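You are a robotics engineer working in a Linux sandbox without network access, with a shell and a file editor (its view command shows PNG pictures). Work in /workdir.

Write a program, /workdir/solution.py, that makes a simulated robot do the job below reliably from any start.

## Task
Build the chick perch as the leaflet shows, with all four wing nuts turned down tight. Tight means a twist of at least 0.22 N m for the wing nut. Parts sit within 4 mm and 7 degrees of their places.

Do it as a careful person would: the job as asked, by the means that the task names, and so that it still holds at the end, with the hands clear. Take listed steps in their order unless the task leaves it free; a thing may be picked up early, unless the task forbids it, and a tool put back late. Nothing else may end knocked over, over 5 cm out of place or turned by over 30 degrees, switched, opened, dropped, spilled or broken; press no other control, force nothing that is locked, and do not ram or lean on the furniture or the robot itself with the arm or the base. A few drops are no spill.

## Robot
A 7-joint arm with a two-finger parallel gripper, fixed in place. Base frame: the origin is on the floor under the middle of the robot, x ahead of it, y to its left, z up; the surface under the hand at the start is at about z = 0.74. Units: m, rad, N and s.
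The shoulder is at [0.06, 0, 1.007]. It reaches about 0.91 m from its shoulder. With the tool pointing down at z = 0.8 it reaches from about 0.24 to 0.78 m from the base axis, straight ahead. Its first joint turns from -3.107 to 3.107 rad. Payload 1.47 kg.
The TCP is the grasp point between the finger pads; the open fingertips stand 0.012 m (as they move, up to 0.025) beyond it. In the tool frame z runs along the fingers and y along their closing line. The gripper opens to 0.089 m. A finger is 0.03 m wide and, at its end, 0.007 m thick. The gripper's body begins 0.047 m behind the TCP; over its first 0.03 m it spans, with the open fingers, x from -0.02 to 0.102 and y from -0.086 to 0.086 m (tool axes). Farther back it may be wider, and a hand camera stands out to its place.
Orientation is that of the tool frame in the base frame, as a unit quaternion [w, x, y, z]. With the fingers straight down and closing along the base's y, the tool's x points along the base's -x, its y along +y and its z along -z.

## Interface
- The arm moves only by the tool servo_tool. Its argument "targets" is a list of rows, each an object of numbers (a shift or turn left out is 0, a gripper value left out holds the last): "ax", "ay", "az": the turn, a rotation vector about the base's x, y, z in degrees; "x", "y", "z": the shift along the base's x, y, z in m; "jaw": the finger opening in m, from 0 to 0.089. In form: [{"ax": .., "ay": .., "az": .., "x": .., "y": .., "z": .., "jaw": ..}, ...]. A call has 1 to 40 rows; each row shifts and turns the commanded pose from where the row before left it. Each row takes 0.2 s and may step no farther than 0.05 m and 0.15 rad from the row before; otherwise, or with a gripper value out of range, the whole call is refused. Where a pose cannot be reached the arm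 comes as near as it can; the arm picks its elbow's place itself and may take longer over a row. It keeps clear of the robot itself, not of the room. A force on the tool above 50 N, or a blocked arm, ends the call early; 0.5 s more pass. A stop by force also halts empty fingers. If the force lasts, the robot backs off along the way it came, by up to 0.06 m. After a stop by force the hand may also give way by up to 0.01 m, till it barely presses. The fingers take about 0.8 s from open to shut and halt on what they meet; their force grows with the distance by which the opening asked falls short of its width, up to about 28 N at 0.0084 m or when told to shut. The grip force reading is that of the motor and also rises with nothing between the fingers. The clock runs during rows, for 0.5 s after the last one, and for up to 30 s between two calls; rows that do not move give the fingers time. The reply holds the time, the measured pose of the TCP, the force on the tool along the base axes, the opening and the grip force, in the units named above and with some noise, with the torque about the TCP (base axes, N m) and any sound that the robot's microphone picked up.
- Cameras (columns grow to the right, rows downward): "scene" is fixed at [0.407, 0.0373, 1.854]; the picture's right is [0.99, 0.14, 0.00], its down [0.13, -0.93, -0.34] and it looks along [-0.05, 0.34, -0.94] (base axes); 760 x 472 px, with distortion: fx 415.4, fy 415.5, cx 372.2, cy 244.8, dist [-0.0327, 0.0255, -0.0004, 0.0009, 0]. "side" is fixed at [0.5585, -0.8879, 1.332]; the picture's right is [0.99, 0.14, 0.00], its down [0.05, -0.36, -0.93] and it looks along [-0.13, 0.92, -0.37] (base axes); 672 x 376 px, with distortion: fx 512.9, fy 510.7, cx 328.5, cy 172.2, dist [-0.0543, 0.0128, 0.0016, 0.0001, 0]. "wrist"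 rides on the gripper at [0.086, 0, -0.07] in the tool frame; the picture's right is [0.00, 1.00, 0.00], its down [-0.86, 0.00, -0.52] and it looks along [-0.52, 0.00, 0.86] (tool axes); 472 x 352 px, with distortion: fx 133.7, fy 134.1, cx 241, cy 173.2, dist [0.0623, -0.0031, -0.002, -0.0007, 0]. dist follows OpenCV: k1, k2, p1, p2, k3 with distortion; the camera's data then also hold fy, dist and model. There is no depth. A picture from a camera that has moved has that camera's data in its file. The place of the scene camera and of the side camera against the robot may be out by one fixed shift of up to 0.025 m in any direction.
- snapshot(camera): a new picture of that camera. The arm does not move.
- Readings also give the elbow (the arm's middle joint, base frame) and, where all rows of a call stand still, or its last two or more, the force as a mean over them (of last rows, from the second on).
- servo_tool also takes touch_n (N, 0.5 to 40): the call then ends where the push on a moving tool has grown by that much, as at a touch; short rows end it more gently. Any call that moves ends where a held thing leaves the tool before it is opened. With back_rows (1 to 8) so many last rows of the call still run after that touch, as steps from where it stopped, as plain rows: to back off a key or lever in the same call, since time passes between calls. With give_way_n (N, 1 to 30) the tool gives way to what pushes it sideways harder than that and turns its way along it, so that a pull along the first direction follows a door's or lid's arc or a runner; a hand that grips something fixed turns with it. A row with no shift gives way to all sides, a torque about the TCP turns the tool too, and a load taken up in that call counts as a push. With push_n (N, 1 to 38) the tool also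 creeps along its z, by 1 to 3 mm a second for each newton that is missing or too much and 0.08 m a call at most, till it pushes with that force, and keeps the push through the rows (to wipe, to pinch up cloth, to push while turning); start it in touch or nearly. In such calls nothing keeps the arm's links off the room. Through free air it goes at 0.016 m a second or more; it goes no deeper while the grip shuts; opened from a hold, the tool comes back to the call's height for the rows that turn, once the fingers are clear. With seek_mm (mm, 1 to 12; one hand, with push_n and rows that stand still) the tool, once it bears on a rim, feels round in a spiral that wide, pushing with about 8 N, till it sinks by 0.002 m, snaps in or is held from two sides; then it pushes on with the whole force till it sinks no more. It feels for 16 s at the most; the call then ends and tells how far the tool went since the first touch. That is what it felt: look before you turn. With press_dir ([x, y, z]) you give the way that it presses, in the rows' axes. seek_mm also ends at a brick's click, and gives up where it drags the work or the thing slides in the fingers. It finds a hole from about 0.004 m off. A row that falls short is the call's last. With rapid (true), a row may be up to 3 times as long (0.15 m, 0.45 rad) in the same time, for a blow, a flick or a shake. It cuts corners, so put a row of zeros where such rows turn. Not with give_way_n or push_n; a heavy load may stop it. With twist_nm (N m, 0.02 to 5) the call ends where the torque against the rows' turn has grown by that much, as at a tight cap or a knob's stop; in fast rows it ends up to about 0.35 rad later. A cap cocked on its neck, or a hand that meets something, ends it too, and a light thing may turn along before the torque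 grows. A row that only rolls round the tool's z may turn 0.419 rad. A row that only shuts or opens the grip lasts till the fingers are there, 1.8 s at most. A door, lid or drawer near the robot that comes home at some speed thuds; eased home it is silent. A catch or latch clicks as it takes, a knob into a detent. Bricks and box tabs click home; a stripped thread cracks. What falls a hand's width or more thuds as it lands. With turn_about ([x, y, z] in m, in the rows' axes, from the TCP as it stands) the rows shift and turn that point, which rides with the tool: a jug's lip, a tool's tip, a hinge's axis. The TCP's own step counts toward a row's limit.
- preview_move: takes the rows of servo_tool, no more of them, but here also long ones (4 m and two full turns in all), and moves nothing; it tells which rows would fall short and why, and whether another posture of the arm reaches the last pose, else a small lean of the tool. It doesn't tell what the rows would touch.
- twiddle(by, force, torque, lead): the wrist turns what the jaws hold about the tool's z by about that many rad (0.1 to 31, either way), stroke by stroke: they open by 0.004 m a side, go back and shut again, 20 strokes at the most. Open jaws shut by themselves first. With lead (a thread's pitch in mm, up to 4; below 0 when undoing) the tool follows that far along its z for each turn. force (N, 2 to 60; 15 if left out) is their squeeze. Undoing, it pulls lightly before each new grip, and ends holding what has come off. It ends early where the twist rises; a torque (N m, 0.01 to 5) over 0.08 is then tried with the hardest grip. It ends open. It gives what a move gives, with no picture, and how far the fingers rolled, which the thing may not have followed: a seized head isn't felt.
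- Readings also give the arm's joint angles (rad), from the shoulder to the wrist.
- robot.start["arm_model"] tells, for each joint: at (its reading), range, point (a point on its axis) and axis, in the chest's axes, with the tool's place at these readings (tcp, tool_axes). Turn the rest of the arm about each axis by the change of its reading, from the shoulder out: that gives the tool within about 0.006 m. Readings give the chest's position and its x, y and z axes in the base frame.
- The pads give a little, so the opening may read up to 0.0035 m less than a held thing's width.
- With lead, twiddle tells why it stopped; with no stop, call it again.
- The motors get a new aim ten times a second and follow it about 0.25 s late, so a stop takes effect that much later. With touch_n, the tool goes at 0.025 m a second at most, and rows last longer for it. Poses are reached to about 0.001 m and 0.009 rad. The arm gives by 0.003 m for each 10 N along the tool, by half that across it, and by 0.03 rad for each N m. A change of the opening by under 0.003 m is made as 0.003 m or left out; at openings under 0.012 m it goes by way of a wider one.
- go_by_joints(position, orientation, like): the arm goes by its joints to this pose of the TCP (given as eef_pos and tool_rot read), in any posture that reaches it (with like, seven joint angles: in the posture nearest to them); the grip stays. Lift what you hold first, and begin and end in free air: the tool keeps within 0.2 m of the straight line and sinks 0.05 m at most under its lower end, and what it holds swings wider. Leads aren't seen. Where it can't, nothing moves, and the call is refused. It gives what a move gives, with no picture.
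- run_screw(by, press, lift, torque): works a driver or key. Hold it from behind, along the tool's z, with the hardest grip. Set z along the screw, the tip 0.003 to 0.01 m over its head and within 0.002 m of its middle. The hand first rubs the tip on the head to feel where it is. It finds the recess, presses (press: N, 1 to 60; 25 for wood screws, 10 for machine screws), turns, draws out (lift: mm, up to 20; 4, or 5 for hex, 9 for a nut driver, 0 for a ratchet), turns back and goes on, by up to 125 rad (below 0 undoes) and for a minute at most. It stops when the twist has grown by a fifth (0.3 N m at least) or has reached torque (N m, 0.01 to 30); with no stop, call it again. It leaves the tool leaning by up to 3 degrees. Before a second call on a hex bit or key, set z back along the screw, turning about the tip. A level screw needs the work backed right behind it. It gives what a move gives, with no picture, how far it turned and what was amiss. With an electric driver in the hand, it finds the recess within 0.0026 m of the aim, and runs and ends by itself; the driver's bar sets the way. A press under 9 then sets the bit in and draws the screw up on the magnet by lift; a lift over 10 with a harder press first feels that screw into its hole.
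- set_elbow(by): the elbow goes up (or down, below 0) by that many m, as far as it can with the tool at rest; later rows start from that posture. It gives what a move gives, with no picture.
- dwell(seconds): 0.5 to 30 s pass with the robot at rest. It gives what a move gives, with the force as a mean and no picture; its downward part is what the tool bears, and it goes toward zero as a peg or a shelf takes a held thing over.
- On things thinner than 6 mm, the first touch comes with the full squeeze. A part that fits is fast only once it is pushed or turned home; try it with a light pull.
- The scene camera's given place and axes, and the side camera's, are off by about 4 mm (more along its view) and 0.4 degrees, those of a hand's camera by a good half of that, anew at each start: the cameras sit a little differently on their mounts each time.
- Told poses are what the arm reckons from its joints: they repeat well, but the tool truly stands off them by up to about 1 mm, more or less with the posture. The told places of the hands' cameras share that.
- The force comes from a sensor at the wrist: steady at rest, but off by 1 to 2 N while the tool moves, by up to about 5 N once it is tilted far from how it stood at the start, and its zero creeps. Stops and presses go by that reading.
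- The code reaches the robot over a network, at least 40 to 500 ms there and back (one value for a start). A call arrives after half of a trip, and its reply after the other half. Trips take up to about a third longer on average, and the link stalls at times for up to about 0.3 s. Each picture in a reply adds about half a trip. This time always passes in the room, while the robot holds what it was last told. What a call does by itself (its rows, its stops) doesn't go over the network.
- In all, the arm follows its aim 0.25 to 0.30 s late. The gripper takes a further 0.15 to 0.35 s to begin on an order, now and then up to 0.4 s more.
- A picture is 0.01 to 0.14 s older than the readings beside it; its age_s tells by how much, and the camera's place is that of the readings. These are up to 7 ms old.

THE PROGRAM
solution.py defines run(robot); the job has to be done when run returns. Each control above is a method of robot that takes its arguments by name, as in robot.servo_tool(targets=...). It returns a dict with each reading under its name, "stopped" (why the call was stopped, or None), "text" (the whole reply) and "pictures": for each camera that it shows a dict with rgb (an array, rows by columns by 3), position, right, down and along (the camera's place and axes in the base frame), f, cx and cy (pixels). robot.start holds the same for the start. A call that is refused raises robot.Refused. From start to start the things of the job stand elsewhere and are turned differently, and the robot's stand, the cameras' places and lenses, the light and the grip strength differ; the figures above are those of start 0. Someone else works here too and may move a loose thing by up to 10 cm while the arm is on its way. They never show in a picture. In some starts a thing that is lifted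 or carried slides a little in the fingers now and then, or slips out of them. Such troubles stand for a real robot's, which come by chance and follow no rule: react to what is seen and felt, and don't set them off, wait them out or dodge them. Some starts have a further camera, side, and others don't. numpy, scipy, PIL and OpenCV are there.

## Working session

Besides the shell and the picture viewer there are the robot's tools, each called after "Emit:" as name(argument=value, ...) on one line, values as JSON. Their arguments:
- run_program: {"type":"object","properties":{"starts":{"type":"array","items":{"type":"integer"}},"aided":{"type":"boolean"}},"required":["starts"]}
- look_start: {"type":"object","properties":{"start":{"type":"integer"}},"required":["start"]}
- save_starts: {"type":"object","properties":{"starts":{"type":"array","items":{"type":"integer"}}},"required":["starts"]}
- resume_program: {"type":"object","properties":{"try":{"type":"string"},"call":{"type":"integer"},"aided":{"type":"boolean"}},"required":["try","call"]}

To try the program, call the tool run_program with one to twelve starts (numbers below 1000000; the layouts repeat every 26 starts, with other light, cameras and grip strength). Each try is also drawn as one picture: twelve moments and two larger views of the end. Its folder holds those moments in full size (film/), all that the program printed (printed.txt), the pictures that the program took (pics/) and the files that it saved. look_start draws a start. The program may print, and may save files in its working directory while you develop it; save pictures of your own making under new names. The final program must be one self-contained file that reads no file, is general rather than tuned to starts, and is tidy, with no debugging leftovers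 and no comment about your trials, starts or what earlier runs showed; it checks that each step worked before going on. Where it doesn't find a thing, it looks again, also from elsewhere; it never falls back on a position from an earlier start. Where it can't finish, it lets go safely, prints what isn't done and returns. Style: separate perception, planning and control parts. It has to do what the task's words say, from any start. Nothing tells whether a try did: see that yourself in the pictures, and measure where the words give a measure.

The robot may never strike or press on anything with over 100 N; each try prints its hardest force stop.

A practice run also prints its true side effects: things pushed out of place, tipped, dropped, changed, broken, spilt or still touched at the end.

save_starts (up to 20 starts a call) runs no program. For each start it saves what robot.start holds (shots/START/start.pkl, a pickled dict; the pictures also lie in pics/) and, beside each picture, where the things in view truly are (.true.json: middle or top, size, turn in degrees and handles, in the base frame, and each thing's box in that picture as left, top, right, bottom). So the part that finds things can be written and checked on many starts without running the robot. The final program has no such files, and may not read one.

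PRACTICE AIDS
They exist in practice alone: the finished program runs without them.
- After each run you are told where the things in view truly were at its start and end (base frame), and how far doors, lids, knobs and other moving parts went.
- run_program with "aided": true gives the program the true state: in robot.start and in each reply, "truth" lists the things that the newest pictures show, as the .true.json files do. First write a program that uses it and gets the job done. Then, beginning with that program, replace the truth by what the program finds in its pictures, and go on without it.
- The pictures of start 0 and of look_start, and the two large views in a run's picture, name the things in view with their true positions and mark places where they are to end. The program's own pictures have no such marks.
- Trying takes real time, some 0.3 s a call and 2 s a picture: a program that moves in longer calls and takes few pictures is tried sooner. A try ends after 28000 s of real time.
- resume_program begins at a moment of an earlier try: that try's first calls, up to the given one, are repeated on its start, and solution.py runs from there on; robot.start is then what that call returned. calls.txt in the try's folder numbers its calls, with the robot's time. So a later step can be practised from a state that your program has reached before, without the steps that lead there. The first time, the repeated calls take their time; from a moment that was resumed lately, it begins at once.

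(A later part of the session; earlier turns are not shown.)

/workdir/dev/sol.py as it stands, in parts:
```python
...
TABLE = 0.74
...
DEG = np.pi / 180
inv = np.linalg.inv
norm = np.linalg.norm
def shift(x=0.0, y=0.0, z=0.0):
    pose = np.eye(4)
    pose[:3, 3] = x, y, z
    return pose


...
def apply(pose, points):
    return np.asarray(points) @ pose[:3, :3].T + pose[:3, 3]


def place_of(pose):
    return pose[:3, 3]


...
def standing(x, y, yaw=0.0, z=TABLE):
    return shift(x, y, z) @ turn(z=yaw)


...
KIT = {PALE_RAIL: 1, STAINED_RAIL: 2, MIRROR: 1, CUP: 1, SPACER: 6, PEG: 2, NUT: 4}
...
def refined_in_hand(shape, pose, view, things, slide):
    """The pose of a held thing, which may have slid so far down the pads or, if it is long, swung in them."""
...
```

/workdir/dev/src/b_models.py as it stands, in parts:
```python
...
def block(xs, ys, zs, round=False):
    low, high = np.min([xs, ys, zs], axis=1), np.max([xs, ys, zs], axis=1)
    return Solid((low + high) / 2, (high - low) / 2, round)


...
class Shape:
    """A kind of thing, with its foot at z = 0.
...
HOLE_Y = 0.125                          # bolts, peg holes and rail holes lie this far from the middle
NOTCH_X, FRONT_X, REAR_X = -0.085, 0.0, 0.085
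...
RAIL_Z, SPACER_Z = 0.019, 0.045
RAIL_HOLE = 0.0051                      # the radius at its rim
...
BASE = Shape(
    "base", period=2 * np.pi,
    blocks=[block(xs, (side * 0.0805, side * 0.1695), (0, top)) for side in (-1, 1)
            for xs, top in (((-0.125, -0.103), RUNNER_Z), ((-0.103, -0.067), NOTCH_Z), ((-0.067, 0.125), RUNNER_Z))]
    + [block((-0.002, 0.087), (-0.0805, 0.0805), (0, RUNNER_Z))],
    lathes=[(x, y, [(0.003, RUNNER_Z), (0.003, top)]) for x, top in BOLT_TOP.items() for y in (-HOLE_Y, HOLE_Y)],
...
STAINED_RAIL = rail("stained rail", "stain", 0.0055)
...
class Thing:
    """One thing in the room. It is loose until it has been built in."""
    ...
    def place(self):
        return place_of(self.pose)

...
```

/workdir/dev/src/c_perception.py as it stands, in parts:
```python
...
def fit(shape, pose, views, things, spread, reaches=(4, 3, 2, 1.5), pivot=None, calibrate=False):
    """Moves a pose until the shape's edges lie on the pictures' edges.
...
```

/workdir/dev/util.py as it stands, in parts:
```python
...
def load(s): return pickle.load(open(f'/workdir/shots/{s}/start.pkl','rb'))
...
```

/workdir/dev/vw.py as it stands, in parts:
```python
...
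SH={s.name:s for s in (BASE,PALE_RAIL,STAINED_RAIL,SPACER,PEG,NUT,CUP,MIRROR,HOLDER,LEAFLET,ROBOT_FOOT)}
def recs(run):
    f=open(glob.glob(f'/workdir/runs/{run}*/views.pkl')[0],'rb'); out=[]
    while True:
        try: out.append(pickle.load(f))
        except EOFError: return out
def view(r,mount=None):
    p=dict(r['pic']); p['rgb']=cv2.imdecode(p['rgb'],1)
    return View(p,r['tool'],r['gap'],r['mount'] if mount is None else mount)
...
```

```bash
cd /workdir/dev; cat src/e_planning.py
```

```text
# ======================================================================================
# Planning
# ======================================================================================

# A way to hold a kind of part. The hand comes from the part's top, or from so far round to its side; it twists about
# that direction and tilts about its own closing line (degrees). It aims at a height and a station along the part,
# which lie at a depth and an offset in the pads. Skews are further twists and leans that the closing pads straighten
# out. Earlier entries are better.
Hold = namedtuple("Hold", "height twists tilts depths offsets stations skews sides",
                  defaults=[(0.0,), (0.0,), ((0, 0),), (0,)])
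Grasp = namedtuple("Grasp", "tool opening grip width cost")

ALL_ROUND, ALONG, ACROSS = tuple(range(0, 360, 15)), (0, 180), (90, 270)
TILTS = (0, 15, -15, 30, -30, 42, 52)
STEEP_TILTS = (-45, -38, -52, -60, 45, -75, 75, -90, 90, -105, 105)
OVERTURNED_TILTS = (135, -135, 150, -150, 165, -165, 180, 120, -120)
SKEWS = tuple((twist, lean) for lean in (0, 12, -12, 24, -24) for twist in (0, 20, -20))
RAIL_HOLD = Hold(0.011, ALONG, (0, 12, -12, 24), (0.008, 0.005, 0.002), stations=(0.03, 0.0, -0.03))
RAIL_STATIONS = (0.0, -0.05, 0.05, -0.09, 0.09, -0.12, 0.12)
HOLDS = {                               # good for building a part in
    PALE_RAIL: [RAIL_HOLD],
    STAINED_RAIL: [RAIL_HOLD],
    SPACER: [Hold(0.033, ALL_ROUND, TILTS, (0.012, 0.005), (0.0, -0.006))],
    PEG: [Hold(0.046, ALL_ROUND, TILTS, (0.01, 0.005), (0.0, -0.006, 0.006))],
    NUT: [Hold(0.008, ALONG, (0,), (0.005,))],
    CUP: [Hold(0.037, ALL_ROUND, TILTS, (0.01, 0.006))],
    MIRROR: [Hold(0.074, ALONG, TILTS, (0.012,))],
}
ROUGH_HOLDS = {                         # good enough for moving a part to a better place, or standing it up
    **dict.fromkeys(RAILS, [
        RAIL_HOLD._replace(stations=RAIL_STATIONS),
        Hold(RAIL_Z / 2, ALONG, (0, 15, -15), (-0.005, -0.009), stations=RAIL_STATIONS, sides=(90, -90))]),
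    SPACER: [*HOLDS[SPACER],
             Hold(0.034, ACROSS, STEEP_TILTS, (0.012, 0.008, 0.005), (0.0, -0.006)),
             Hold(SPACER_Z / 2, ALONG, (*TILTS, -42), (0.008, 0.004), (0.0, -0.008, 0.008), skews=SKEWS[:3],
                  sides=(90, -90))],
    PEG: [*HOLDS[PEG],
          Hold(0.046, ACROSS, STEEP_TILTS, (0.006, 0.0045, 0.003), (0.0, -0.006, -0.011, 0.008)),
          Hold(0.012, ACROSS, (90, -90, 70, -70), (0.003,), (0.0, -0.006, 0.006))],
    NUT: [Hold(0.008, ALONG, TILTS, (0.005, 0.002), (0.0, -0.008, 0.008), skews=SKEWS[:3]),
          Hold(0.017, ALONG, TILTS, (0.005,), (0.0, -0.009, 0.009), (-0.012, 0.012), SKEWS),
          Hold(0.016, ACROSS, TILTS, (0.006, 0.003), (0.0, -0.008, 0.008), skews=SKEWS[:3]),
          Hold(0.014, ACROSS, STEEP_TILTS + OVERTURNED_TILTS, (0.004, 0.003), (0.0, -0.0125, 0.0125)),
          Hold(0.005, ALONG, (180, 160, -160), (0.005,), (0.0, -0.008, 0.008), skews=SKEWS[:3]),
          Hold(0.005, ALONG, (0, 20, -20), (0.003, 0.0), (0.0, -0.008, 0.008), sides=(100, -100))],
    CUP: [*HOLDS[CUP],
          Hold(0.033, ACROSS, STEEP_TILTS + OVERTURNED_TILTS, (0.01, 0.006), (0.0, -0.006, 0.006)),
          Hold(0.022, ALL_ROUND, (135, -135, 128, -128, 180, 160, -160), (0.008, 0.004), (0.0, -0.006, 0.006))],
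    MIRROR: [*HOLDS[MIRROR],
             Hold(0.06, ACROSS, STEEP_TILTS, (0.004, 0.0015), (0.0, -0.014, 0.014)),
             Hold(0.03, ACROSS, STEEP_TILTS, (0.004, 0.0015), (0.0, -0.014, 0.014)),
             Hold(0.05, ALONG, (90, -90, 70, -70), (0.0, -0.01))],
}
RIGHTING = 46                           # degrees of lean from which a part that is let go comes to stand by itself
RELEASES = {                            # the leans at which a part may be let go on the table
    **dict.fromkeys(RAILS, (0, 20, 45, 90)),
    SPACER: (0, 20, 90), PEG: (0, 82), NUT: (0, 15, 30, 38, 101, 155), CUP: (0, 48, 85, 100, 180), MIRROR: (0, 90),
}
SPARES = (0.008, 0.005, 0.003)          # room between each open finger and the part
GRID = 0.00104                          # the arm comes to rest in steps of about this length
ROLL_LIMIT = 160 * DEG
STRETCH = 0.644                         # the farthest that the wrist is taken from the shoulder
EASY_REACH = 0.68                       # the fingers can point straight down so far from the shoulder
ROOMY = 0.006                           # more clearance than this is no better for a grasp
TIGHT = 0.0012
TRAVEL_ROOM = 0.015
STRIDE = np.array([0.03, 0.05, 0.03, 0.11, 0.09, 0.09])        # the most that a polar pose changes in one row
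RING = ((-0.145, 0), (-0.145, -0.2), (FRONT_X, -0.225), (REAR_X, -0.225), (0.17, -0.2),     # points round the base
        (0.17, 0), (0.17, 0.2), (REAR_X, 0.225), (FRONT_X, 0.225), (-0.145, 0.2))
CARRY_HEIGHT = 0.062                    # clear of any part that stands on the table, wherever that may be


def stretch(tool):
    """The way from the shoulder to the wrist for a tool pose."""
    axis = tool[:3, 2]
    flange = place_of(tool) - 0.247 * axis - SHOULDER
    across = flange - (flange @ axis) * axis
    return flange - 0.076 * across / norm(across)


def in_reach(tool):
    wrist = stretch(tool)
    return norm(wrist) <= STRETCH and norm(wrist[:2]) >= 0.13 and abs(to_polar(tool)[3]) <= ROLL_LIMIT


def within_reach(polar):
    """The tool pose for a polar pose, drawn in or pushed out as far as the arm needs."""
    polar = np.array(polar)
    for _ in range(150):
        wrist = stretch(from_polar(polar))
        if norm(wrist) > STRETCH + 0.002:
            polar[0] -= 0.003
        elif norm(wrist[:2]) < 0.129 or polar[0] < 0.19:
            polar[0] += 0.003
        else:
            break
    return from_polar(polar)


def tops_of(things):
    return np.vstack([apply(thing.pose, thing.shape.tops) for thing in things])


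def room(tool, points, things, grounded=True):
    """How far the hand, given as points that ride on the tool, stays from the things; 0 if it meets the table."""
    points = apply(tool, points)
    least = distances(points, things, grounded=grounded).min() if points[:, 2].min() > TABLE + TIGHT else 0.0
    if least > 0:                       # a bolt or a corner could stand in between the points
        tops = apply(inv(tool), tops_of(things))
        tops = tops[norm(tops[:, :2], axis=1) < 0.14]
        least = min(distance_to(solid, tops).min(initial=least) for solid in BODY)
    return least


def clear_above(tool, points, things):
    """The tool pose, raised as far as it takes for the points on it to be clear."""
    for rise in np.arange(0, 0.2, 0.01):
        raised = within_reach(to_polar(shift(z=rise) @ tool))
        if room(raised, points, things) > 0.01:
            break
    return raised


def crowding(clearance):
    return 3 * (max(0.0, ROOMY - clearance) / ROOMY) ** 2


def width_between(pads, thing, breadth):
    """How wide a thing is in a strip of some breadth; pads is the pose of the middle between the fingertips."""
    points = apply(inv(pads) @ thing.pose, thing.shape.skin)
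    return 2 * np.abs(points[(abs(points[:, 0]) < breadth / 2) & (points[:, 2] < 0.001), 1]).max(initial=0.0)


def postures(thing, holds):
    """Cost and pose of the pads for each way of holding that the arm reaches, and their pose once they have closed."""
    for rank, hold in enumerate(holds):
        for side, twist, tilt, (skew, lean), *choices in product(
                hold.sides, hold.twists, hold.tilts, hold.skews,
                *map(enumerate, (hold.depths, hold.offsets, hold.stations))):
            ranks, (depth, offset, station) = zip(*choices)
            aim = thing.pose @ shift(z=hold.height) @ turn(x=side * DEG) @ turn(z=twist * DEG) @ shift(station)
            within = shift(-offset, 0, depth)
            pads = aim @ hand_down((0, 0, 0), skew * DEG, tilt * DEG) @ turn(x=lean * DEG) @ within
            if abs(pads[2, 1]) < 0.6 and pads[2, 2] < -0.55 and in_reach(pads @ shift(z=-0.024)):
                angles = min(abs(tilt), 45) + abs(skew) + 2 * abs(lean) + np.arccos(-pads[2, 2]) / DEG
                cost = angles / 40 + 2 * abs(pads[2, 1]) + 0.4 * (rank + sum(ranks)) + 0.1 * abs(to_polar(pads)[3])
                yield cost, pads, aim @ hand_down((0, 0, 0), 0, tilt * DEG) @ within


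def grasps(thing, holds, things):
    """The clear ways to take a thing that have not failed yet, the best first."""
    ready = []
    for index, (cost, pads, square) in enumerate(sorted(postures(thing, holds), key=lambda posture: posture[0])):
        while ready and ready[0][0] <= cost:
            yield heappop(ready)[2]
        width = round(width_between(square, thing, 0.03), 4)
        back = shift(z=-fingertip(width))
        tool = pads @ back
        if any(norm(tool - failed) < 0.3 for failed in thing.shunned):
            continue
        if (shut := room(tool, hand_skin(round(width, 3)), things)) < TIGHT:
            continue
        stages = (0.0, 0.03) if abs(tool[2, 1]) < 0.12 else (0.0, 0.015, 0.03)
        for spare in SPARES:
            opening = round(width_between(pads, thing, 0.04) + 2 * spare, 3)
            if opening > WIDE_OPEN:
                continue
            clearance = min(room(shift(*out * way_out(tool)) @ tool, hand_skin(opening), things) for out in stages)
            if clearance > TIGHT:
                total = cost + crowding(min(spare, clearance, 2 * shut))
                grasp = Grasp(tool, opening, inv(square @ back) @ thing.pose, width, total)
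                heappush(ready, (total, (index, spare), grasp))
    while ready:
        yield heappop(ready)[2]


def seating(grip, width, seats, things, rise=0.03):
    """Of the poses that a held thing may take from some height above, the one that suits the hand best, or None."""
    options = []
    for seat in seats:
        tool = seat @ inv(grip)
        if tool[2, 2] < -0.55 and in_reach(tool) and in_reach(shift(z=rise) @ tool):
            clearance = room(tool, hand_skin(min(round(width + 2 * SPARES[1], 3), WIDE_OPEN)), things)
            if clearance > TIGHT:
                options.append((crowding(clearance / 2) + 0.1 * abs(to_polar(tool)[3]), len(options), seat))
    return min(options)[2] if options else None


def transfer(options, seats, things, rise=0.03):
    """The first of the grasps from which their thing can also be put onto one of the seats, or None."""
    tried = set()
    for grasp in options:
        kind = tuple(np.round(grasp.grip[:3, 2:] if len(seats) > 4 else grasp.grip[:3], 3).ravel())
        if kind not in tried and seating(grasp.grip, grasp.width, seats, things, rise) is not None:
            return grasp
        tried.add(kind)
    return None


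def direct_grasp(thing, seats, things, rise):
    """The best grasp for building a thing in as it stands, or None."""
    if thing.lost or lean_of(thing.pose) > (4 if thing.shape is not PEG else 35) * DEG:
        return None
    return transfer(grasps(thing, HOLDS[thing.shape], things), seats, things, rise)


def resting_poses(shape, spot):
    """For each lean at which a thing may be let go, the most upright first, its poses on a spot of the table.

    One that stays lying gets its top towards the robot, from where it is the easiest to stand up.
    """
    for lean in RELEASES[shape]:
        poses = []
        for twist, side in product(ALONG if shape in RAILS else ALL_ROUND, {lean, -lean}):
            pose = spot @ turn(z=twist * DEG) @ turn(x=side * DEG) @ shift(*-shape.middle)
            if shape in RAILS or lean < RIGHTING or pose[:3, 2] @ away_at(place_of(spot)) < 0.05:
                poses.append(shift(z=TABLE - apply(pose, shape.skin)[:, 2].min()) @ pose)
        yield poses


def rough_grasp(thing, spot, things):
    """The grasp with which a thing can be left the most upright on a spot, or None."""
    choices = list(resting_poses(thing.shape, spot))
    for seats, options in zip(choices, tee(grasps(thing, ROUGH_HOLDS[thing.shape], things), len(choices))):
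        if (grasp := transfer(options, seats, things)) is not None:
            return grasp
    return None


def elbow_room(points, tops):
    """The room that the hand has, as far as it matters, to lean any way round some points among the tops of things."""
    rises = tops[:, 2] - points[:, 2].min()
    return (norm(points[:, None, :2] - tops[:, :2], axis=2) - 0.8 * rises)[:, rises > 0.005].min(initial=0.07)


def stages(way):
    """Shifts closely spaced along a way, from its end back to its start."""
    return [shift(*share * way) for share in np.linspace(1, 0, int(norm(way) / 0.014) + 2)]


def ways_to_slide(scene, thing):
    """The free ways by which a thing comes to where it can be taken, or at least nearer to that, the best first."""
    things, core = scene.known(thing), apply(thing.pose, thing.shape.core)
    tops, foot = tops_of(things), np.r_[thing.middle[:2], core[:, 2].min()]

    def passable(way):
        swept = np.vstack([apply(stage, core) for stage in stages(way)]) + 0.002 * UP
        return scene.within_table(foot + way) > 0.05 and distances(swept, things, grounded=False).min() > 0

    def openness(way):
        beyond = max(0.0, norm((foot + way - SHOULDER)[:2]) - EASY_REACH)
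        return elbow_room((foot + way)[None], tops) - beyond - 0.1 * norm(way)

    def worth(way):
        """It may turn as it slides, so each of several turns in which it could be taken counts."""
        ends = (Thing(thing.shape, shift(*way) @ turned_about(thing.pose, foot, twist * UP)) for twist in (-1, 0, 1))
        return sum(any(grasps(end, ROUGH_HOLDS[end.shape], things)) for end in ends) + openness(way) - openness(0 * UP)

    ways = (length * turn(z=bearing * DEG)[:3, 0] for length, bearing in product((0.035, 0.06, 0.1), ALL_ROUND))
    rated = sorted(((worth(way), way) for way in ways if passable(way)), key=lambda pair: -pair[0])
    return [way for value, way in rated if value > 0]


def finger_stances():
    """Turns of the tool, the steepest first, each with the points of its shut fingertips that are the lowest."""
    stances = []
    for tilt, lean, heading in product((0, 12, -12, 25, -25, 40, -40, 52, -52), (0, 20, -20, 40, -40), ALL_ROUND):
        tool = hand_down((0, 0, 0), heading * DEG) @ turn(x=lean * DEG) @ turn(y=tilt * DEG)
        if tool[2, 2] < -0.55:
            fingers = apply(tool, hand_skin(0.0)[len(BODY_SKIN):])
            stances.append((tool, fingers[fingers[:, 2] < fingers[:, 2].min() + 0.012]))
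    return sorted(stances, key=lambda stance: stance[0][2, 2])


def behind(points, way, tool, tips):
    """The tool, moved so that its fingertips stand just behind some points and just over the lowest of them."""
    axes = turn(z=np.arctan2(way[1], way[0]))[:3, :3]
    points, tips = points @ axes, tips @ axes
    return shift(*axes @ [points[:, 0].min() - tips[:, 0].max() - 0.004, points[:, 1].mean() - tips[:, 1].mean(),
                          points[:, 2].min() - tips[:, 2].min() + 0.003]) @ tool


def on_top(points, _, tool, tips):
    """The tool, moved so that its fingertips rest on the highest of some points."""
    top, tip = (rows[abs(rows[:, 2] - end) < 0.002].mean(0) for rows, end in ((points, points[:, 2].max()),
                                                                              (tips, tips[:, 2].min())))
    return shift(*top - tip) @ tool


def drag(scene, thing):
    """For sliding a thing with shut fingers: their pose, their way and whether they press on it; or None."""
    things, fingers = scene.known(thing), hand_skin(0.0)
    points, stances = apply(thing.pose, thing.shape.skin), finger_stances()

    def clear(poses, obstacles, grounded=False):
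        return all(in_reach(pose) and room(pose, fingers, obstacles, grounded) > 2 * TIGHT for pose in poses)

    @lru_cache(maxsize=None)
    def accessible(entries, past_it):
        outer, *inner = way_in(tool := np.reshape(entries, (4, 4)))
        return clear([tool, *inner[::-1]], things + [thing] * past_it) and clear([outer], things, grounded=True)

    for placing, way, stance in product((behind, on_top), ways_to_slide(scene, thing), stances):
        tool = placing(points, way, *stance)
        if (accessible(tuple(tool.flat), placing is behind)
                and clear((stage @ tool for stage in stages(way)), things)
                and accessible(tuple((shift(*way) @ tool).flat), False)):
            return tool, way, placing is on_top
    return None


def way_in(tool):
    """Poses that lead along the fingers to just over a tool pose."""
    return [shift(z=0.008) @ tool @ shift(z=-back) for back in (0.06, 0.04, 0.02, 0.0)]


def along(corners, count):
    """Evenly timed radii and azimuths on a way by corners."""
    marks = np.cumsum(np.r_[0, abs(np.diff(corners, axis=0) / STRIDE[:2]).max(1)])
    return np.stack([np.interp(np.linspace(0, marks[-1], count), marks, column) for column in corners.T], 1)


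def route(scene, start, end):
    """The corners by which to carry a small part: round the perch rather than over it, where a fall does most harm."""
    rails = [thing for thing in scene.built if thing.shape is STAINED_RAIL]
    posts = (scene.base.pose @ shift(*at) @ turn(x=np.pi) for at in RING)
    first, *ring, last = (to_polar(pose)[:2] for pose in (start, *posts, end))

    def harm(corners):
        radii, bearings = along(np.array([first, *corners, last]), 80).T
        points = np.c_[SHOULDER[:2] + radii[:, None] * np.c_[np.cos(bearings), np.sin(bearings)], 0 * radii + TABLE]
        weights = (1 + 15 * ramp(distances(points, rails, 0.07), 0.07, 0.03)
                   + 2 * ramp(distances(points, scene.things), 0.03, 0.01)
                   + 40 * ramp(scene.within_table(points), 0.075, 0.02) + 40 * (abs(radii - 0.46) > 0.26))
        return weights[1:] @ norm(np.diff(points, axis=0), axis=1)

    return min(([ring[(entry + sense * step) % len(ring)] for step in range(count)]
                for count, entry, sense in product(range(6 if rails else 1), range(len(ring)), (1, -1))), key=harm)


def travel(start, end, points, things, low, by=()):
    """A clear way for points on the tool: up, round the robot or by some corners, and down, as lists of poses.

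    A low way is for a load: it keeps just over the loose parts, and rises only where something stands higher.
    """
    def count(first, last):
        return int(np.ceil(abs(last - first) / STRIDE[:len(first)] - 0.05).max())

    def leg(first, last):
        return [within_reach(polar) for polar in np.linspace(first, last, count(first, last) + 1)[1:]]

    first, last, fine = to_polar(start), to_polar(end), 4
    relief = Relief(things, TABLE + CARRY_HEIGHT, TRAVEL_ROOM)
    corners = np.array([first[:2], *by, last[:2]])
    polars = np.linspace(first, last, fine * max(1, count(first, last), sum(map(count, corners, corners[1:]))) + 1)
    polars[:, :2] = along(corners, len(polars))
    apart = abs(np.subtract.outer(*[np.arange(len(polars))] * 2)) / fine
    needs = np.full(len(polars), TABLE if low else max(first[2], last[2]))
    needs[[0, -1]] = np.maximum(needs[0], (first[2], last[2]))
    for _ in range(6):
        polars[:, 2] = np.minimum((needs - 0.025 * np.maximum(apart - 1, 0)).max(1), 1.17)
        lacks = np.array([relief.lack(apply(within_reach(polar), points)).max() for polar in polars])
        if lacks.max() < 0.001:
            break
        needs = np.where(lacks > 0, np.maximum(needs, polars[:, 2] + lacks), needs)
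    legs = [leg(first, polars[0]), [within_reach(polar) for polar in polars[fine::fine]], leg(polars[-1], last)]
    legs = [poses for poses in legs if poses]
    legs[-1][-1] = end
    return legs


def viewpoint(eye, points, things):
    """A clear tool pose that brings the camera as near as may be to eye, or None."""
    options = []
    tilts = (28, 10) if eye[2] > TABLE + 0.22 else (10, 28)
    for tilt, roll in product(tilts, (0, -45, 45, -90, 90)):
        wish = hand_down(eye, azimuth(eye) + roll * DEG, tilt * DEG) @ inv(CAMERA)
        for rise in np.arange(0, 0.2, 0.02):
            tool = within_reach(to_polar(shift(z=rise) @ wish))
            if room(tool, points, things) > TRAVEL_ROOM:
                miss = norm(place_of(tool @ CAMERA) - eye)
                options.append((miss + 0.0002 * abs(roll) + 0.0005 * abs(tilt - tilts[0]), len(options), tool))
                break
        if options and min(options)[0] < 0.006:
            break
    return min(options)[2] if options else None


def survey_eyes(scene, height, spacing=0.17):
    """Places for the camera that cover the table as far as the arm reaches, to and fro."""
    eyes = []
    for lap, radius in enumerate((0.31, 0.47, 0.63, 0.78)):
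        for bearing in np.arange(-1.4, 2.8, spacing / radius)[::(-1) ** lap]:
            eye = np.array([*SHOULDER[:2] + radius * np.array([np.cos(bearing), np.sin(bearing)]), TABLE + height])
            if scene.within_table(eye) > -0.01 and distances(eye[None] - 0.2 * UP, scene.things, 0.1)[0] > -0.02:
                eyes.append(eye)
    return eyes


def hunting_grounds(scene, start, spacing=0.26):
    """Points to search round for a lost thing: where it was, and then all over the table, the nearest first."""
    frame, half = scene.table
    steps = [((np.arange(count) + 0.5) / count * 2 - 1) * size
             for size, count in zip(half, np.round(2 * half / spacing))]
    points = [apply(frame, [x, y, 0]) for x, y in product(*steps)]
    return [start, *sorted((point for point in points if norm((point - SHOULDER)[:2]) < FULL_REACH),
                           key=lambda point: norm(point - start))]


def free_spot(scene, thing):
    """An upright pose for a thing where the hand reaches it well, and has room to lean to any side."""
    spots = [standing(*SHOULDER[:2], bearing) @ standing(radius, 0, twist, 0) for radius, bearing, twist in product(
        np.arange(0.32, 0.63, 0.02), np.arange(-1.4, 2.8, 0.04), (0, 0.8, -0.8) if thing.shape in RAILS else (0,))]
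    spine = np.linspace(-1, 1, 7)[:, None] * [thing.shape.radius, 0, 0]
    tops = tops_of(scene.known(thing))

    def worth(spot):
        return (elbow_room(apply(spot, spine), tops) - 0.02 * norm((place_of(spot) - thing.middle)[:2])
                - 0.1 * abs(norm((place_of(spot) - SHOULDER)[:2]) - 0.48))

    return max((spot for spot in spots if scene.within_table(apply(spot, spine)).min() > 0.06), key=worth)


def spiral(reach):
    """Steps on the arm's grid round a middle, the nearest first."""
    square = product(range(-reach, reach + 1), repeat=2)
    steps = [np.array(step, float) for step in square if 0 < norm(step) < reach + 0.5]
    return sorted(steps, key=lambda step: (norm(step), np.arctan2(*step)))


def probes(aim, twists):
    """Poses at and round an aim at which to feel for the way in."""
    return (shift(*step * GRID) @ pose for step in [np.zeros(2), *spiral(3)] for pose in spun(aim, twists))
```

```bash
cd /workdir/dev; cat d30.py; cat vw.py; cat harness.py; cat sm.py; cat mkres.py
```

```text
from vw import *
ims=[]
for run in ('040_start230','040_start1036','038_start223','040_start1044'):
    R=recs(run)
    for name,x in (('cup',FRONT_X),('mirror',REAR_X)):
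        i=next(i for i,r in enumerate(R) if r['held'] and r['held'][0]==name); r=R[i]; T=R[i+1]['things']
        B=[p for n,p,l in T if n=='base'][0]; z=RUNNER_Z+(1 if x==0 else 2)*SPACER_Z+RAIL_Z
        v=view(r); sq=np.array([[x+a,b,z-d] for d in (0,RAIL_Z) for a in (-.0055,.0055) for b in (-.0055,.0055)])
        ims.append(crop(v,apply(B,[x,0,z]),30,8,apply(B,sq)))
R=recs('040_start1036'); k=0
for r in R:
    t=[t for t in r['truth'] or [] if t['name']=='treat cup' and t['tilt']>60]
    if t and k<4 and norm(place_of(view(r).camera)-t[0]['centre'])<0.23: ims.append(crop(view(r),t[0]['centre'],60,4)); k+=1
save('a',grid(ims,4))
from vis import *
import glob,sys
SH={s.name:s for s in (BASE,PALE_RAIL,STAINED_RAIL,SPACER,PEG,NUT,CUP,MIRROR,HOLDER,LEAFLET,ROBOT_FOOT)}
def recs(run):
    f=open(glob.glob(f'/workdir/runs/{run}*/views.pkl')[0],'rb'); out=[]
    while True:
        try: out.append(pickle.load(f))
        except EOFError: return out
def view(r,mount=None):
    p=dict(r['pic']); p['rgb']=cv2.imdecode(p['rgb'],1)
    return View(p,r['tool'],r['gap'],r['mount'] if mount is None else mount)
def edges(shape,pose,v,others=()):
    m=match_edges(shape,pose,v,list(others),2); return None if m is None else m[0]
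def full(r,s=2,mark=True):
    v=view(r); im=cv2.resize(np.clip(v.image[:275]*1.25,0,255).astype(np.uint8),None,fx=s,fy=s,interpolation=cv2.INTER_CUBIC)
    if mark:
        th=[(SH[n],p) for n,p,l in r['things'] if n not in('robot','leaflet')]
        for sh,p in th:
            e=edges(sh,p,v,[t for t in th if t[1] is not p])
            if e is not None:
                for u in v.project(e): cv2.circle(im,tuple(((u+.5)*s-.5).round().astype(int)),0,(255,0,255),-1)
    return im
if __name__=='__main__':
    R=recs(sys.argv[1]); n=list(map(int,sys.argv[2:]))
    save('a',grid([full(R[i],2 if len(n)<=2 else 1.5 if len(n)<=6 else 1) for i in n],1 if len(n)==1 else 2 if len(n)<=6 else 3))


# ---- test harness (not part of the program) ----
import pickle as _pk, time as _time, traceback as _tb
np.set_printoptions(precision=1, suppress=True, linewidth=200)
_log = open('log.txt', 'w'); _vf = open('views.pkl', 'wb'); _S = dict(n=0, calls=0, truth=[], b=None, clock=0)
_NAMES = {'spacer': 'round spacer', 'peg': 'wooden peg', 'cup': 'treat cup', 'mirror': 'small mirror'}
def L(*a): print(*a, file=_log, flush=True)
def _true(shape, pose):
    c = apply(pose, [0, 0, shape.height / 2]); n = _NAMES.get(shape.name, shape.name)
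    ts = [t for t in _S['truth'] if t['name'] == n]
    if not ts: return ''
    t = min(ts, key=lambda t: norm(np.array(t['centre']) - c)); e = (c - t['centre']) * 1e3
    if norm(e) > 60: return 'notruth'
    dy = (yaw_of(pose) / DEG - t['yaw'] + 90) % 180 - 90 if shape.period else 0
    return f"err{e} yaw{dy:.1f} tilt{t['tilt']}"
CHAOS = {}
_C = dict(rng=None, seen={}, plan=None)
def _chaos(robot, name, kw):
    b = _S['b']
    if not CHAOS or name != 'servo_tool' or not b or not b.held or len(kw) > 1 or len(kw['targets']) < 9: return None
    if _C['rng'] is None:
        _C['rng'] = np.random.default_rng(int(np.asarray(robot.start['pictures']['wrist']['rgb'], int).sum()))
        _C['plan'] = {k: set(_C['rng'].permutation(n)[:m]) for k, (n, m) in CHAOS.items()}
    nm = b.held.shape.name; seen = _C['seen'].setdefault(nm, [])
    if b.held in seen or _S.get('in') != 'present': return None
    seen.append(b.held)
    if len(seen) - 1 not in _C['plan'].get(nm, ()): return None
    rows = kw['targets']; k = int(_C['rng'].integers(1, len(rows) - 4))
    L('!! CHAOS', nm, k, len(rows)); print('drop', nm)
    rows = [dict(r) for r in rows[:k + 3]]; rows[k]['jaw'] = min(0.089, b.arm.gap + 0.03)
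    robot.servo_tool(targets=rows); r = dict(robot.servo_tool(targets=[{'jaw': 0.0}])); r['stopped'] = 'chaos'; _S['calls'] += 1
    return r
class _Proxy:
    def __init__(s, r): s.r = r; s.start = r.start; s.Refused = r.Refused
    def __getattr__(s, name):
        def call(**kw):
            r = _chaos(s.r, name, kw) or getattr(s.r, name)(**kw); _S['calls'] += 1
            if 'truth' in r and name == 'snapshot': _S['truth'] = r['truth']
            if 'eef_pos' in r:
                _S['clock'] = r['clock']
                rows = kw.get('targets', []); tot = np.array([sum(x.get(k, 0) for x in rows) for k in ('x', 'y', 'z', 'az')]) * [1e3, 1e3, 1e3, 1]
                L('      #%d' % _S['calls'], name[:5], len(rows), tot, [x['jaw'] for x in rows if 'jaw' in x] or '', {k: v for k, v in kw.items() if k != 'targets'} or '',
                  '->', np.array(r['eef_pos']) * 1e3, 'F', r.get('mean force', r['contact_force']), 'T', r['wrist_torque'], 'g', r['finger_gap'], 'q', np.round(np.array(r['joint angles'])[[0, 1, 2, 4, 6]] / DEG).astype(int),
                  str(r['stopped'] or '')[:60], ' | '.join(l[:90] for l in r['text'].split('\n') if 'sound' in l or 'heard' in l or 'short' in l))
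            if name == 'snapshot':
                p = dict(r['pictures']['wrist']); p['rgb'] = cv2.imencode('.png', p['rgb'])[1]; b = _S['b']
                _pk.dump(dict(pic=p, tool=b.arm.tool, gap=b.arm.gap, mount=b.arm.mount, truth=r.get('truth'), call=_S['calls'],
                              things=[(t.shape.name, t.pose, t.loose) for t in b.scene.things], held=b.held and (b.held.shape.name, b.grip)), _vf); _vf.flush()
                L('    view', _S['n'], '#%d' % _S['calls']); _S['n'] += 1
            return r
        return call
_fit = fit
def fit(shape, pose, views, things, spread, *a, **k):
    r = _fit(shape, pose, views, things, spread, *a, **k); piv = k.get('pivot'); piv = pose if piv is None else piv
    d = inv(piv) @ r.pose @ inv(pose) @ piv
    if not _S.get('quiet'): L('    fit', shape.name, len(views), 'score %.2f' % r.score, 'moved', place_of(d) * 1e3, turn_between(np.eye(4), d) / DEG, _true(shape, r.pose))
    return r
_sightings = Scene.sightings
def _s2(self, shape, *a, **k):
    r = _sightings(self, shape, *a, **k); L('    spot', shape.name, [round(float(x.score), 2) for x in r[:8]]); return r
Scene.sightings = _s2
def _wrap(cls, name):
    f = getattr(cls, name)
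    def g(self, *a, **k):
        L('  >', name, *[getattr(x, 'name', None) or getattr(getattr(x, 'shape', None), 'name', '') for x in a], 't=%.0f' % _S['clock'])
        _S['in'] = name
        try: return f(self, *a, **k)
        except Setback as e:
            if not getattr(e, 'told', 0): e.told = 1; L('!! SETBACK', e); print('#%d' % _S['calls'], str(e).replace('the ', '')[:44])
            raise
    setattr(cls, name, g)
for _n in ('take', 'let_go', 'set_down', 'locate', 'hunt', 'drag_out', 'fetch', 'present', 'work_in', 'confirm', 'thread_on', 'run_down', 'recover', 'survey', 'lay_pale_rail', 'set_peg', 'set_spacer', 'hang_rail', 'screw_nut', 'plug'):
    _wrap(Builder, _n)
_transfer = transfer
def transfer(*a, **k):
    g = _transfer(*a, **k)
    if g is not None: L('    grasp cost %.1f open %.0f lean %.0f' % (g.cost, g.opening * 1e3, np.arccos(min(1, -g.tool[2, 2])) / DEG))
    return g
def _quiet(cls, name, tag):
    f = getattr(cls, name)
    def g(self, thing, *a, **k):
        _S['quiet'] = 1; r = f(self, thing, *a, **k); _S['quiet'] = 0
        L('    ' + tag, thing.shape.name, 'score %.2f' % r.score, 'at', apply(r.pose, thing.shape.middle) * 1e3, 'lean %.0f' % (lean_of(r.pose) / DEG),
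          *(['off', (place_of(r.pose) - place_of(a[0])) * 1e3, len(a[2])] if tag == 'SEAT' else []), _true(thing.shape, r.pose))
        return r
    setattr(cls, name, g)
_quiet(Scene, 'over_seat', 'SEAT'); _quiet(Scene, 'search', 'SEARCH')
_gone = Scene.gone_from
def _g2(self, view):
    r = _gone(self, view)
    for t in r: L('!! GONE', t.shape.name, _true(t.shape, t.pose))
    return r
Scene.gone_from = _g2
_binit = Builder.__init__
def _b2(self, robot): _binit(self, robot); _S['b'] = self
Builder.__init__ = _b2
_run = run
def run(robot):
    t0 = _time.process_time()
    try: _run(_Proxy(robot))
    except Exception: L(_tb.format_exc()); print(_tb.format_exc()[-700:])
    print('cpu %.0f s, views %d, calls %d' % (_time.process_time() - t0, _S['n'], _S['calls']))
import sys,re,glob
# per-step calls and probes
for d in sorted(glob.glob(f'/workdir/runs/{sys.argv[1]}*')):
    L=open(d+'/log.txt').read().split('\n'); out=[]; cur=None; n=0
    for l in L:
        m=re.match(r'  > (survey|lay_pale_rail|set_peg|set_spacer|hang_rail|screw_nut|plug)',l)
        if m: cur=[{'survey':'S','lay_pale_rail':'pale','set_peg':'peg','set_spacer':'sp','hang_rail':'rail','screw_nut':'nut','plug':'plug'}[m.group(1)],0,0,'']; out.append(cur)
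        if l.startswith('      #') and cur:
            cur[1]+=1
            if 'touch_n' in l and 'stopped in' in l: cur[2]+=1
        if l.startswith('!!') and cur: cur[3]='!'
    print(d.split('/')[-1],' '.join(f"{a}{c}/{t}{e}" for a,c,t,e in out))
# mkres.py RUN CALL STEP : test build that goes on from a recorded state
from d9 import *
run,call,step=sys.argv[1],int(sys.argv[2]),int(sys.argv[3])
sc,R,r=state(run,call,''); assert r['call']==call, r['call']
code=open('sol.py').read()+open('harness.py').read()+f'''
_T={[(n,p.tolist(),l) for n,p,l in r['things']]!r}
_b3=Builder.__init__
def _b4(self, robot):
    _b3(self, robot); SH={{s.name:s for s in (BASE,PALE_RAIL,STAINED_RAIL,SPACER,PEG,NUT,CUP,MIRROR,HOLDER,LEAFLET,ROBOT_FOOT)}}
    sc=self.scene; sc.things=[Thing(SH[n],np.array(p),l) for n,p,l in _T]; sc.base=[t for t in sc.things if t.shape is BASE][0]
    sc.table=(np.array({sc.table[0].tolist()!r}),np.array({sc.table[1].tolist()!r})); self.arm.mount=np.array({r['mount'].tolist()!r})
    for t in sc.things:
        if t.loose and lean_of(t.pose)>0.3: t.lose()
Builder.__init__=_b4
_st=Builder.steps
Builder.steps=lambda self: list(_st(self))[{step}:]
'''
open('/workdir/solution.py','w').write(code)
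print([(n,l,round(lean_of(p)/DEG)) for n,p,l in r['things'] if l], list(Builder.steps(type('X',(Builder,),{'__init__':lambda s:None})()))[step][0])
```

```bash
cd /workdir/dev; cat vis.py | head -40; cat > d31.py <<'EOF'
from vw import *
import os
out=[]
for d in sorted(glob.glob('/workdir/runs/0[234]*')):
    run=os.path.basename(d)
    if int(run[:3])<26 or not os.path.exists(d+'/views.pkl'): continue
    R=recs(run)
    if not R or not R[-1]['truth']: continue
    for name,x in (('cup',FRONT_X),('mirror',REAR_X)):
        idx=[i for i in range(2,len(R)) if not R[i]['held'] and R[i-1]['held'] and R[i-1]['held'][0]==name and R[i-2]['held']]
        for i in idx[:1]:
            B=[p for n,p,l in R[i-1]['things'] if n=='base'][0]
            if norm((place_of(R[i-1]['tool']@R[i-1]['held'][1])-apply(B,[x,0,0]))[:2])<0.006: out.append((run,name,R[i-2],R[i-1],R[i]))
pickle.dump(out,open('plugs.pkl','wb')); print(len(out))
print([t for t in out[-1][3]['truth'] if t['name'] in('stained rail','treat cup','small mirror') or 'base' in t['name']])
EOF
OMP_NUM_THREADS=1 python3 d31.py
```

```text
from util import survey,SS,save,loadpic
from sol import *
import pickle
def mosaic(V,z,B,xr,yr,cell):
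    for v in V:
        for k in range(3): v.cues['c%d'%k]=np.clip(v.image[...,k],0,255).astype(np.uint8)
    c=apply(B,[np.mean(xr),np.mean(yr),0]); R=np.hypot(xr[1]-xr[0],yr[1]-yr[0])/2; st=np.arange(-R,R,cell)
    im=np.dstack([from_above(V,'c%d'%k,z,c[0]+st,c[1]+st)[0] for k in range(3)])*255
    X,Y=np.meshgrid(np.arange(xr[1],xr[0],-cell),np.arange(yr[1],yr[0],-cell),indexing='ij'); P=apply(B,np.dstack([X,Y,0*X]))
    return np.clip(sample(im.astype(np.float32),(P[...,:2]-c[:2]+R)/cell)*1.3,0,255).astype(np.uint8)
def crop(v,P,w=60,s=5,pts=None):
    c=v.project(np.array(P))-w/2
    im=cv2.warpAffine(np.clip(v.image*1.3,0,255).astype(np.uint8),np.array([[s,0,-c[0]*s],[0,s,-c[1]*s]],float),(w*s,w*s),flags=cv2.INTER_CUBIC)
    if pts is not None:
        for u in v.project(pts): cv2.circle(im,tuple(((u-c)*s).round().astype(int)),1,(255,0,255),-1)
    return im
def grid(ims,n):
    while len(ims)%n: ims.append(ims[0]*0)
    return np.vstack([np.hstack(ims[i:i+n]) for i in range(0,len(ims),n)])
76
[{'name': 'stained rail', 'centre': [0.258, 0.471, 0.832], 'size': [0.33, 0.034, 0.019], 'yaw': 135.0, 'tilt': 0, 'foot_top_z': [0.823, 0.842]}, {'name': 'stained rail', 'centre': [0.319, 0.53, 0.877], 'size': [0.33, 0.034, 0.019], 'yaw': 135.0, 'tilt': 0, 'foot_top_z': [0.868, 0.887]}, {'name': 'treat cup', 'centre': [0.258, 0.471, 0.846], 'size': [0.046, 0.046, 0.043], 'yaw': 45.0, 'tilt': 0, 'foot_top_z': [0.825, 0.868]}, {'name': 'small mirror', 'centre': [0.32, 0.529, 0.937], 'size': [0.056, 0.012, 0.087], 'yaw': -45.0, 'tilt': 0, 'foot_top_z': [0.893, 0.98]}]
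```

```bash
cd /workdir/dev; cat > d32.py <<'EOF'
from vw import *
P=pickle.load(open('plugs.pkl','rb'))
TN={'cup':'treat cup','mirror':'small mirror'}
def mk(blocks,socket):
    return Shape('stained rail',blocks,period=np.pi,holes=[(x,0,z,RAIL_HOLE) for x in (-HOLE_Y,HOLE_Y) for z in (0,RAIL_Z)],socket=socket)
Z=(0,RAIL_Z); s=0.0055
FOUR=mk([block((k*s,k*0.165),(-0.017,0.017),Z) for k in (-1,1)]+[block((-s,s),(k*s,k*0.017),Z) for k in (-1,1)],0)
PLAINR=mk([block((-0.165,0.165),(-0.017,0.017),Z)],0)
res={}
for run,name,a,b,c in P:
    x=FRONT_X if name=='cup' else REAR_X; shape=SH[name]
    th=[Thing(SH[n],p,l) for n,p,l in b['things']]
    base=[t for t in th if t.shape is BASE][0]; held=[t for t in th if t.shape is shape][0]
    rail=min((t for t in th if t.shape is STAINED_RAIL),key=lambda t:norm((t.place-apply(base.pose,[x,0,0]))[:2]))
    V=[view(a),view(b)]
    tr=[t for t in b['truth'] if t['name']=='stained rail']; tc=[t for t in b['truth'] if t['name']==TN[name]]
    if not tr or not tc: continue
    tr=min(tr,key=lambda t:norm(np.array(t['centre'])-rail.middle)); tc=tc[0]
    if norm(np.array(tr['centre'])-rail.middle)>0.01: continue
    held.pose=refined_in_hand(shape,b['tool']@b['held'][1],V[1],[t for t in th if t is not held],0.003)
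    z=rail.place[2]
    r=fit(BASE,base.pose,V,[t for t in th if t is not base],(0.002,0.002,0.0006,0,0,0.012),pivot=shift(*apply(base.pose,[x,0,z-TABLE])))
    mo=r.pose@inv(base.pose)
    for t in th:
        if t is base or (t.shape in KIT and not t.loose): t.pose=mo@t.pose
    nom=base.pose@standing(x,0,90*DEG,z-TABLE)
    est={'nom':nom}
    oth=[t for t in th if t is not rail]
    for k,sh in (('cur',STAINED_RAIL),('four',FOUR),('plain',PLAINR)):
        for k2,st,sp in (('kept',rail.pose,(0.002,0.001,0.0003,0,0,0.005)),('nom',nom,(0.002,0.001,0.0003,0,0,0.005)),('tight',nom,(0.0005,0.001,0.0003,0,0,0.005))):
            p=st
            for vs in (V[:1],V): p=fit(sh,p,vs,oth,sp,(3,2,1.5)).pose
            est[k+'_'+k2]=p
    Rm=base.pose[:3,:3].T
    for k,p in est.items():
        e=Rm@((place_of(p)-held.middle)-(np.array(tr['centre'])-tc['centre']))*1e3
        res.setdefault((name,k),[]).append(e[:2])
    e=Rm@(held.middle-tc['centre'])*1e3; res.setdefault((name,'_held'),[]).append(e[:2])
    e=Rm@(place_of(nom)-tr['centre'])*1e3; res.setdefault((name,'_nom'),[]).append(e[:2])
    e=Rm@(place_of(est['four_nom'])-tr['centre'])*1e3; res.setdefault((name,'_four'),[]).append(e[:2])
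np.set_printoptions(precision=2,suppress=True)
for k in sorted(res):
    e=np.array(res[k]); print(k,len(e),'mean',e.mean(0),'sd',e.std(0),'rms %.2f'%np.sqrt((e**2).sum(1).mean()),'worst',np.sort(norm(e,axis=1))[-4:])
EOF
OMP_NUM_THREADS=1 python3 d32.py
```

```text
('cup', '_four') 38 mean [-0.1  -0.37] sd [0.82 0.83] rms 1.23 worst [1.85 1.85 1.97 2.56]
('cup', '_held') 38 mean [-0.37 -0.24] sd [0.81 0.83] rms 1.24 worst [2.03 2.11 2.61 2.63]
('cup', '_nom') 38 mean [-0.21 -0.5 ] sd [0.65 1.03] rms 1.33 worst [1.98 2.11 2.19 2.71]
('cup', 'cur_kept') 38 mean [ 0.28 -0.22] sd [0.55 0.98] rms 1.18 worst [1.83 2.07 2.29 2.39]
('cup', 'cur_nom') 38 mean [ 0.28 -0.12] sd [0.57 1.13] rms 1.30 worst [2.15 2.28 2.35 3.56]
('cup', 'cur_tight') 38 mean [ 0.27 -0.23] sd [0.57 1.01] rms 1.21 worst [1.8  2.34 2.34 3.03]
('cup', 'four_kept') 38 mean [ 0.28 -0.22] sd [0.56 0.98] rms 1.18 worst [1.87 2.07 2.31 2.42]
('cup', 'four_nom') 38 mean [ 0.28 -0.13] sd [0.58 1.1 ] rms 1.28 worst [2.17 2.31 2.37 3.33]
('cup', 'four_tight') 38 mean [ 0.27 -0.23] sd [0.58 1.01] rms 1.22 worst [1.8  2.35 2.36 3.03]
('cup', 'nom') 38 mean [ 0.16 -0.26] sd [0.57 1.08] rms 1.26 worst [2.01 2.29 2.48 2.89]
('cup', 'plain_kept') 38 mean [ 0.28 -0.22] sd [0.56 0.98] rms 1.18 worst [1.85 2.07 2.3  2.41]
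('cup', 'plain_nom') 38 mean [ 0.28 -0.13] sd [0.58 1.1 ] rms 1.28 worst [2.15 2.29 2.35 3.25]
('cup', 'plain_tight') 38 mean [ 0.27 -0.24] sd [0.57 1.  ] rms 1.21 worst [1.81 2.35 2.36 3.01]
('mirror', '_four') 38 mean [-0.11 -0.59] sd [0.78 0.81] rms 1.28 worst [1.93 2.   2.14 2.36]
('mirror', '_held') 38 mean [-0.01  0.49] sd [0.5  0.87] rms 1.12 worst [1.7  1.79 2.19 2.89]
('mirror', '_nom') 38 mean [ 0.05 -0.6 ] sd [0.92 0.86] rms 1.39 worst [2.29 2.38 2.46 2.63]
('mirror', 'cur_kept') 38 mean [-0.1  -1.23] sd [0.47 0.93] rms 1.62 worst [2.52 2.7  3.25 3.26]
('mirror', 'cur_nom') 38 mean [-0.1  -1.08] sd [0.47 0.91] rms 1.49 worst [2.09 2.18 2.41 3.78]
('mirror', 'cur_tight') 38 mean [-0.1  -1.08] sd [0.47 0.93] rms 1.50 worst [2.12 2.3  2.4  3.83]
('mirror', 'four_kept') 38 mean [-0.1  -1.23] sd [0.47 0.94] rms 1.62 worst [2.52 2.7  3.25 3.26]
('mirror', 'four_nom') 38 mean [-0.1  -1.08] sd [0.47 0.91] rms 1.49 worst [2.09 2.18 2.41 3.78]
('mirror', 'four_tight') 38 mean [-0.1  -1.08] sd [0.47 0.93] rms 1.50 worst [2.12 2.29 2.4  3.83]
('mirror', 'nom') 38 mean [ 0.06 -1.08] sd [0.64 0.93] rms 1.57 worst [2.28 2.32 2.34 3.84]
('mirror', 'plain_kept') 38 mean [-0.1  -1.23] sd [0.47 0.93] rms 1.62 worst [2.52 2.7  3.25 3.26]
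('mirror', 'plain_nom') 38 mean [-0.1  -1.08] sd [0.47 0.91] rms 1.49 worst [2.09 2.18 2.41 3.78]
('mirror', 'plain_tight') 38 mean [-0.1  -1.08] sd [0.47 0.93] rms 1.50 worst [2.12 2.3  2.4  3.83]
```

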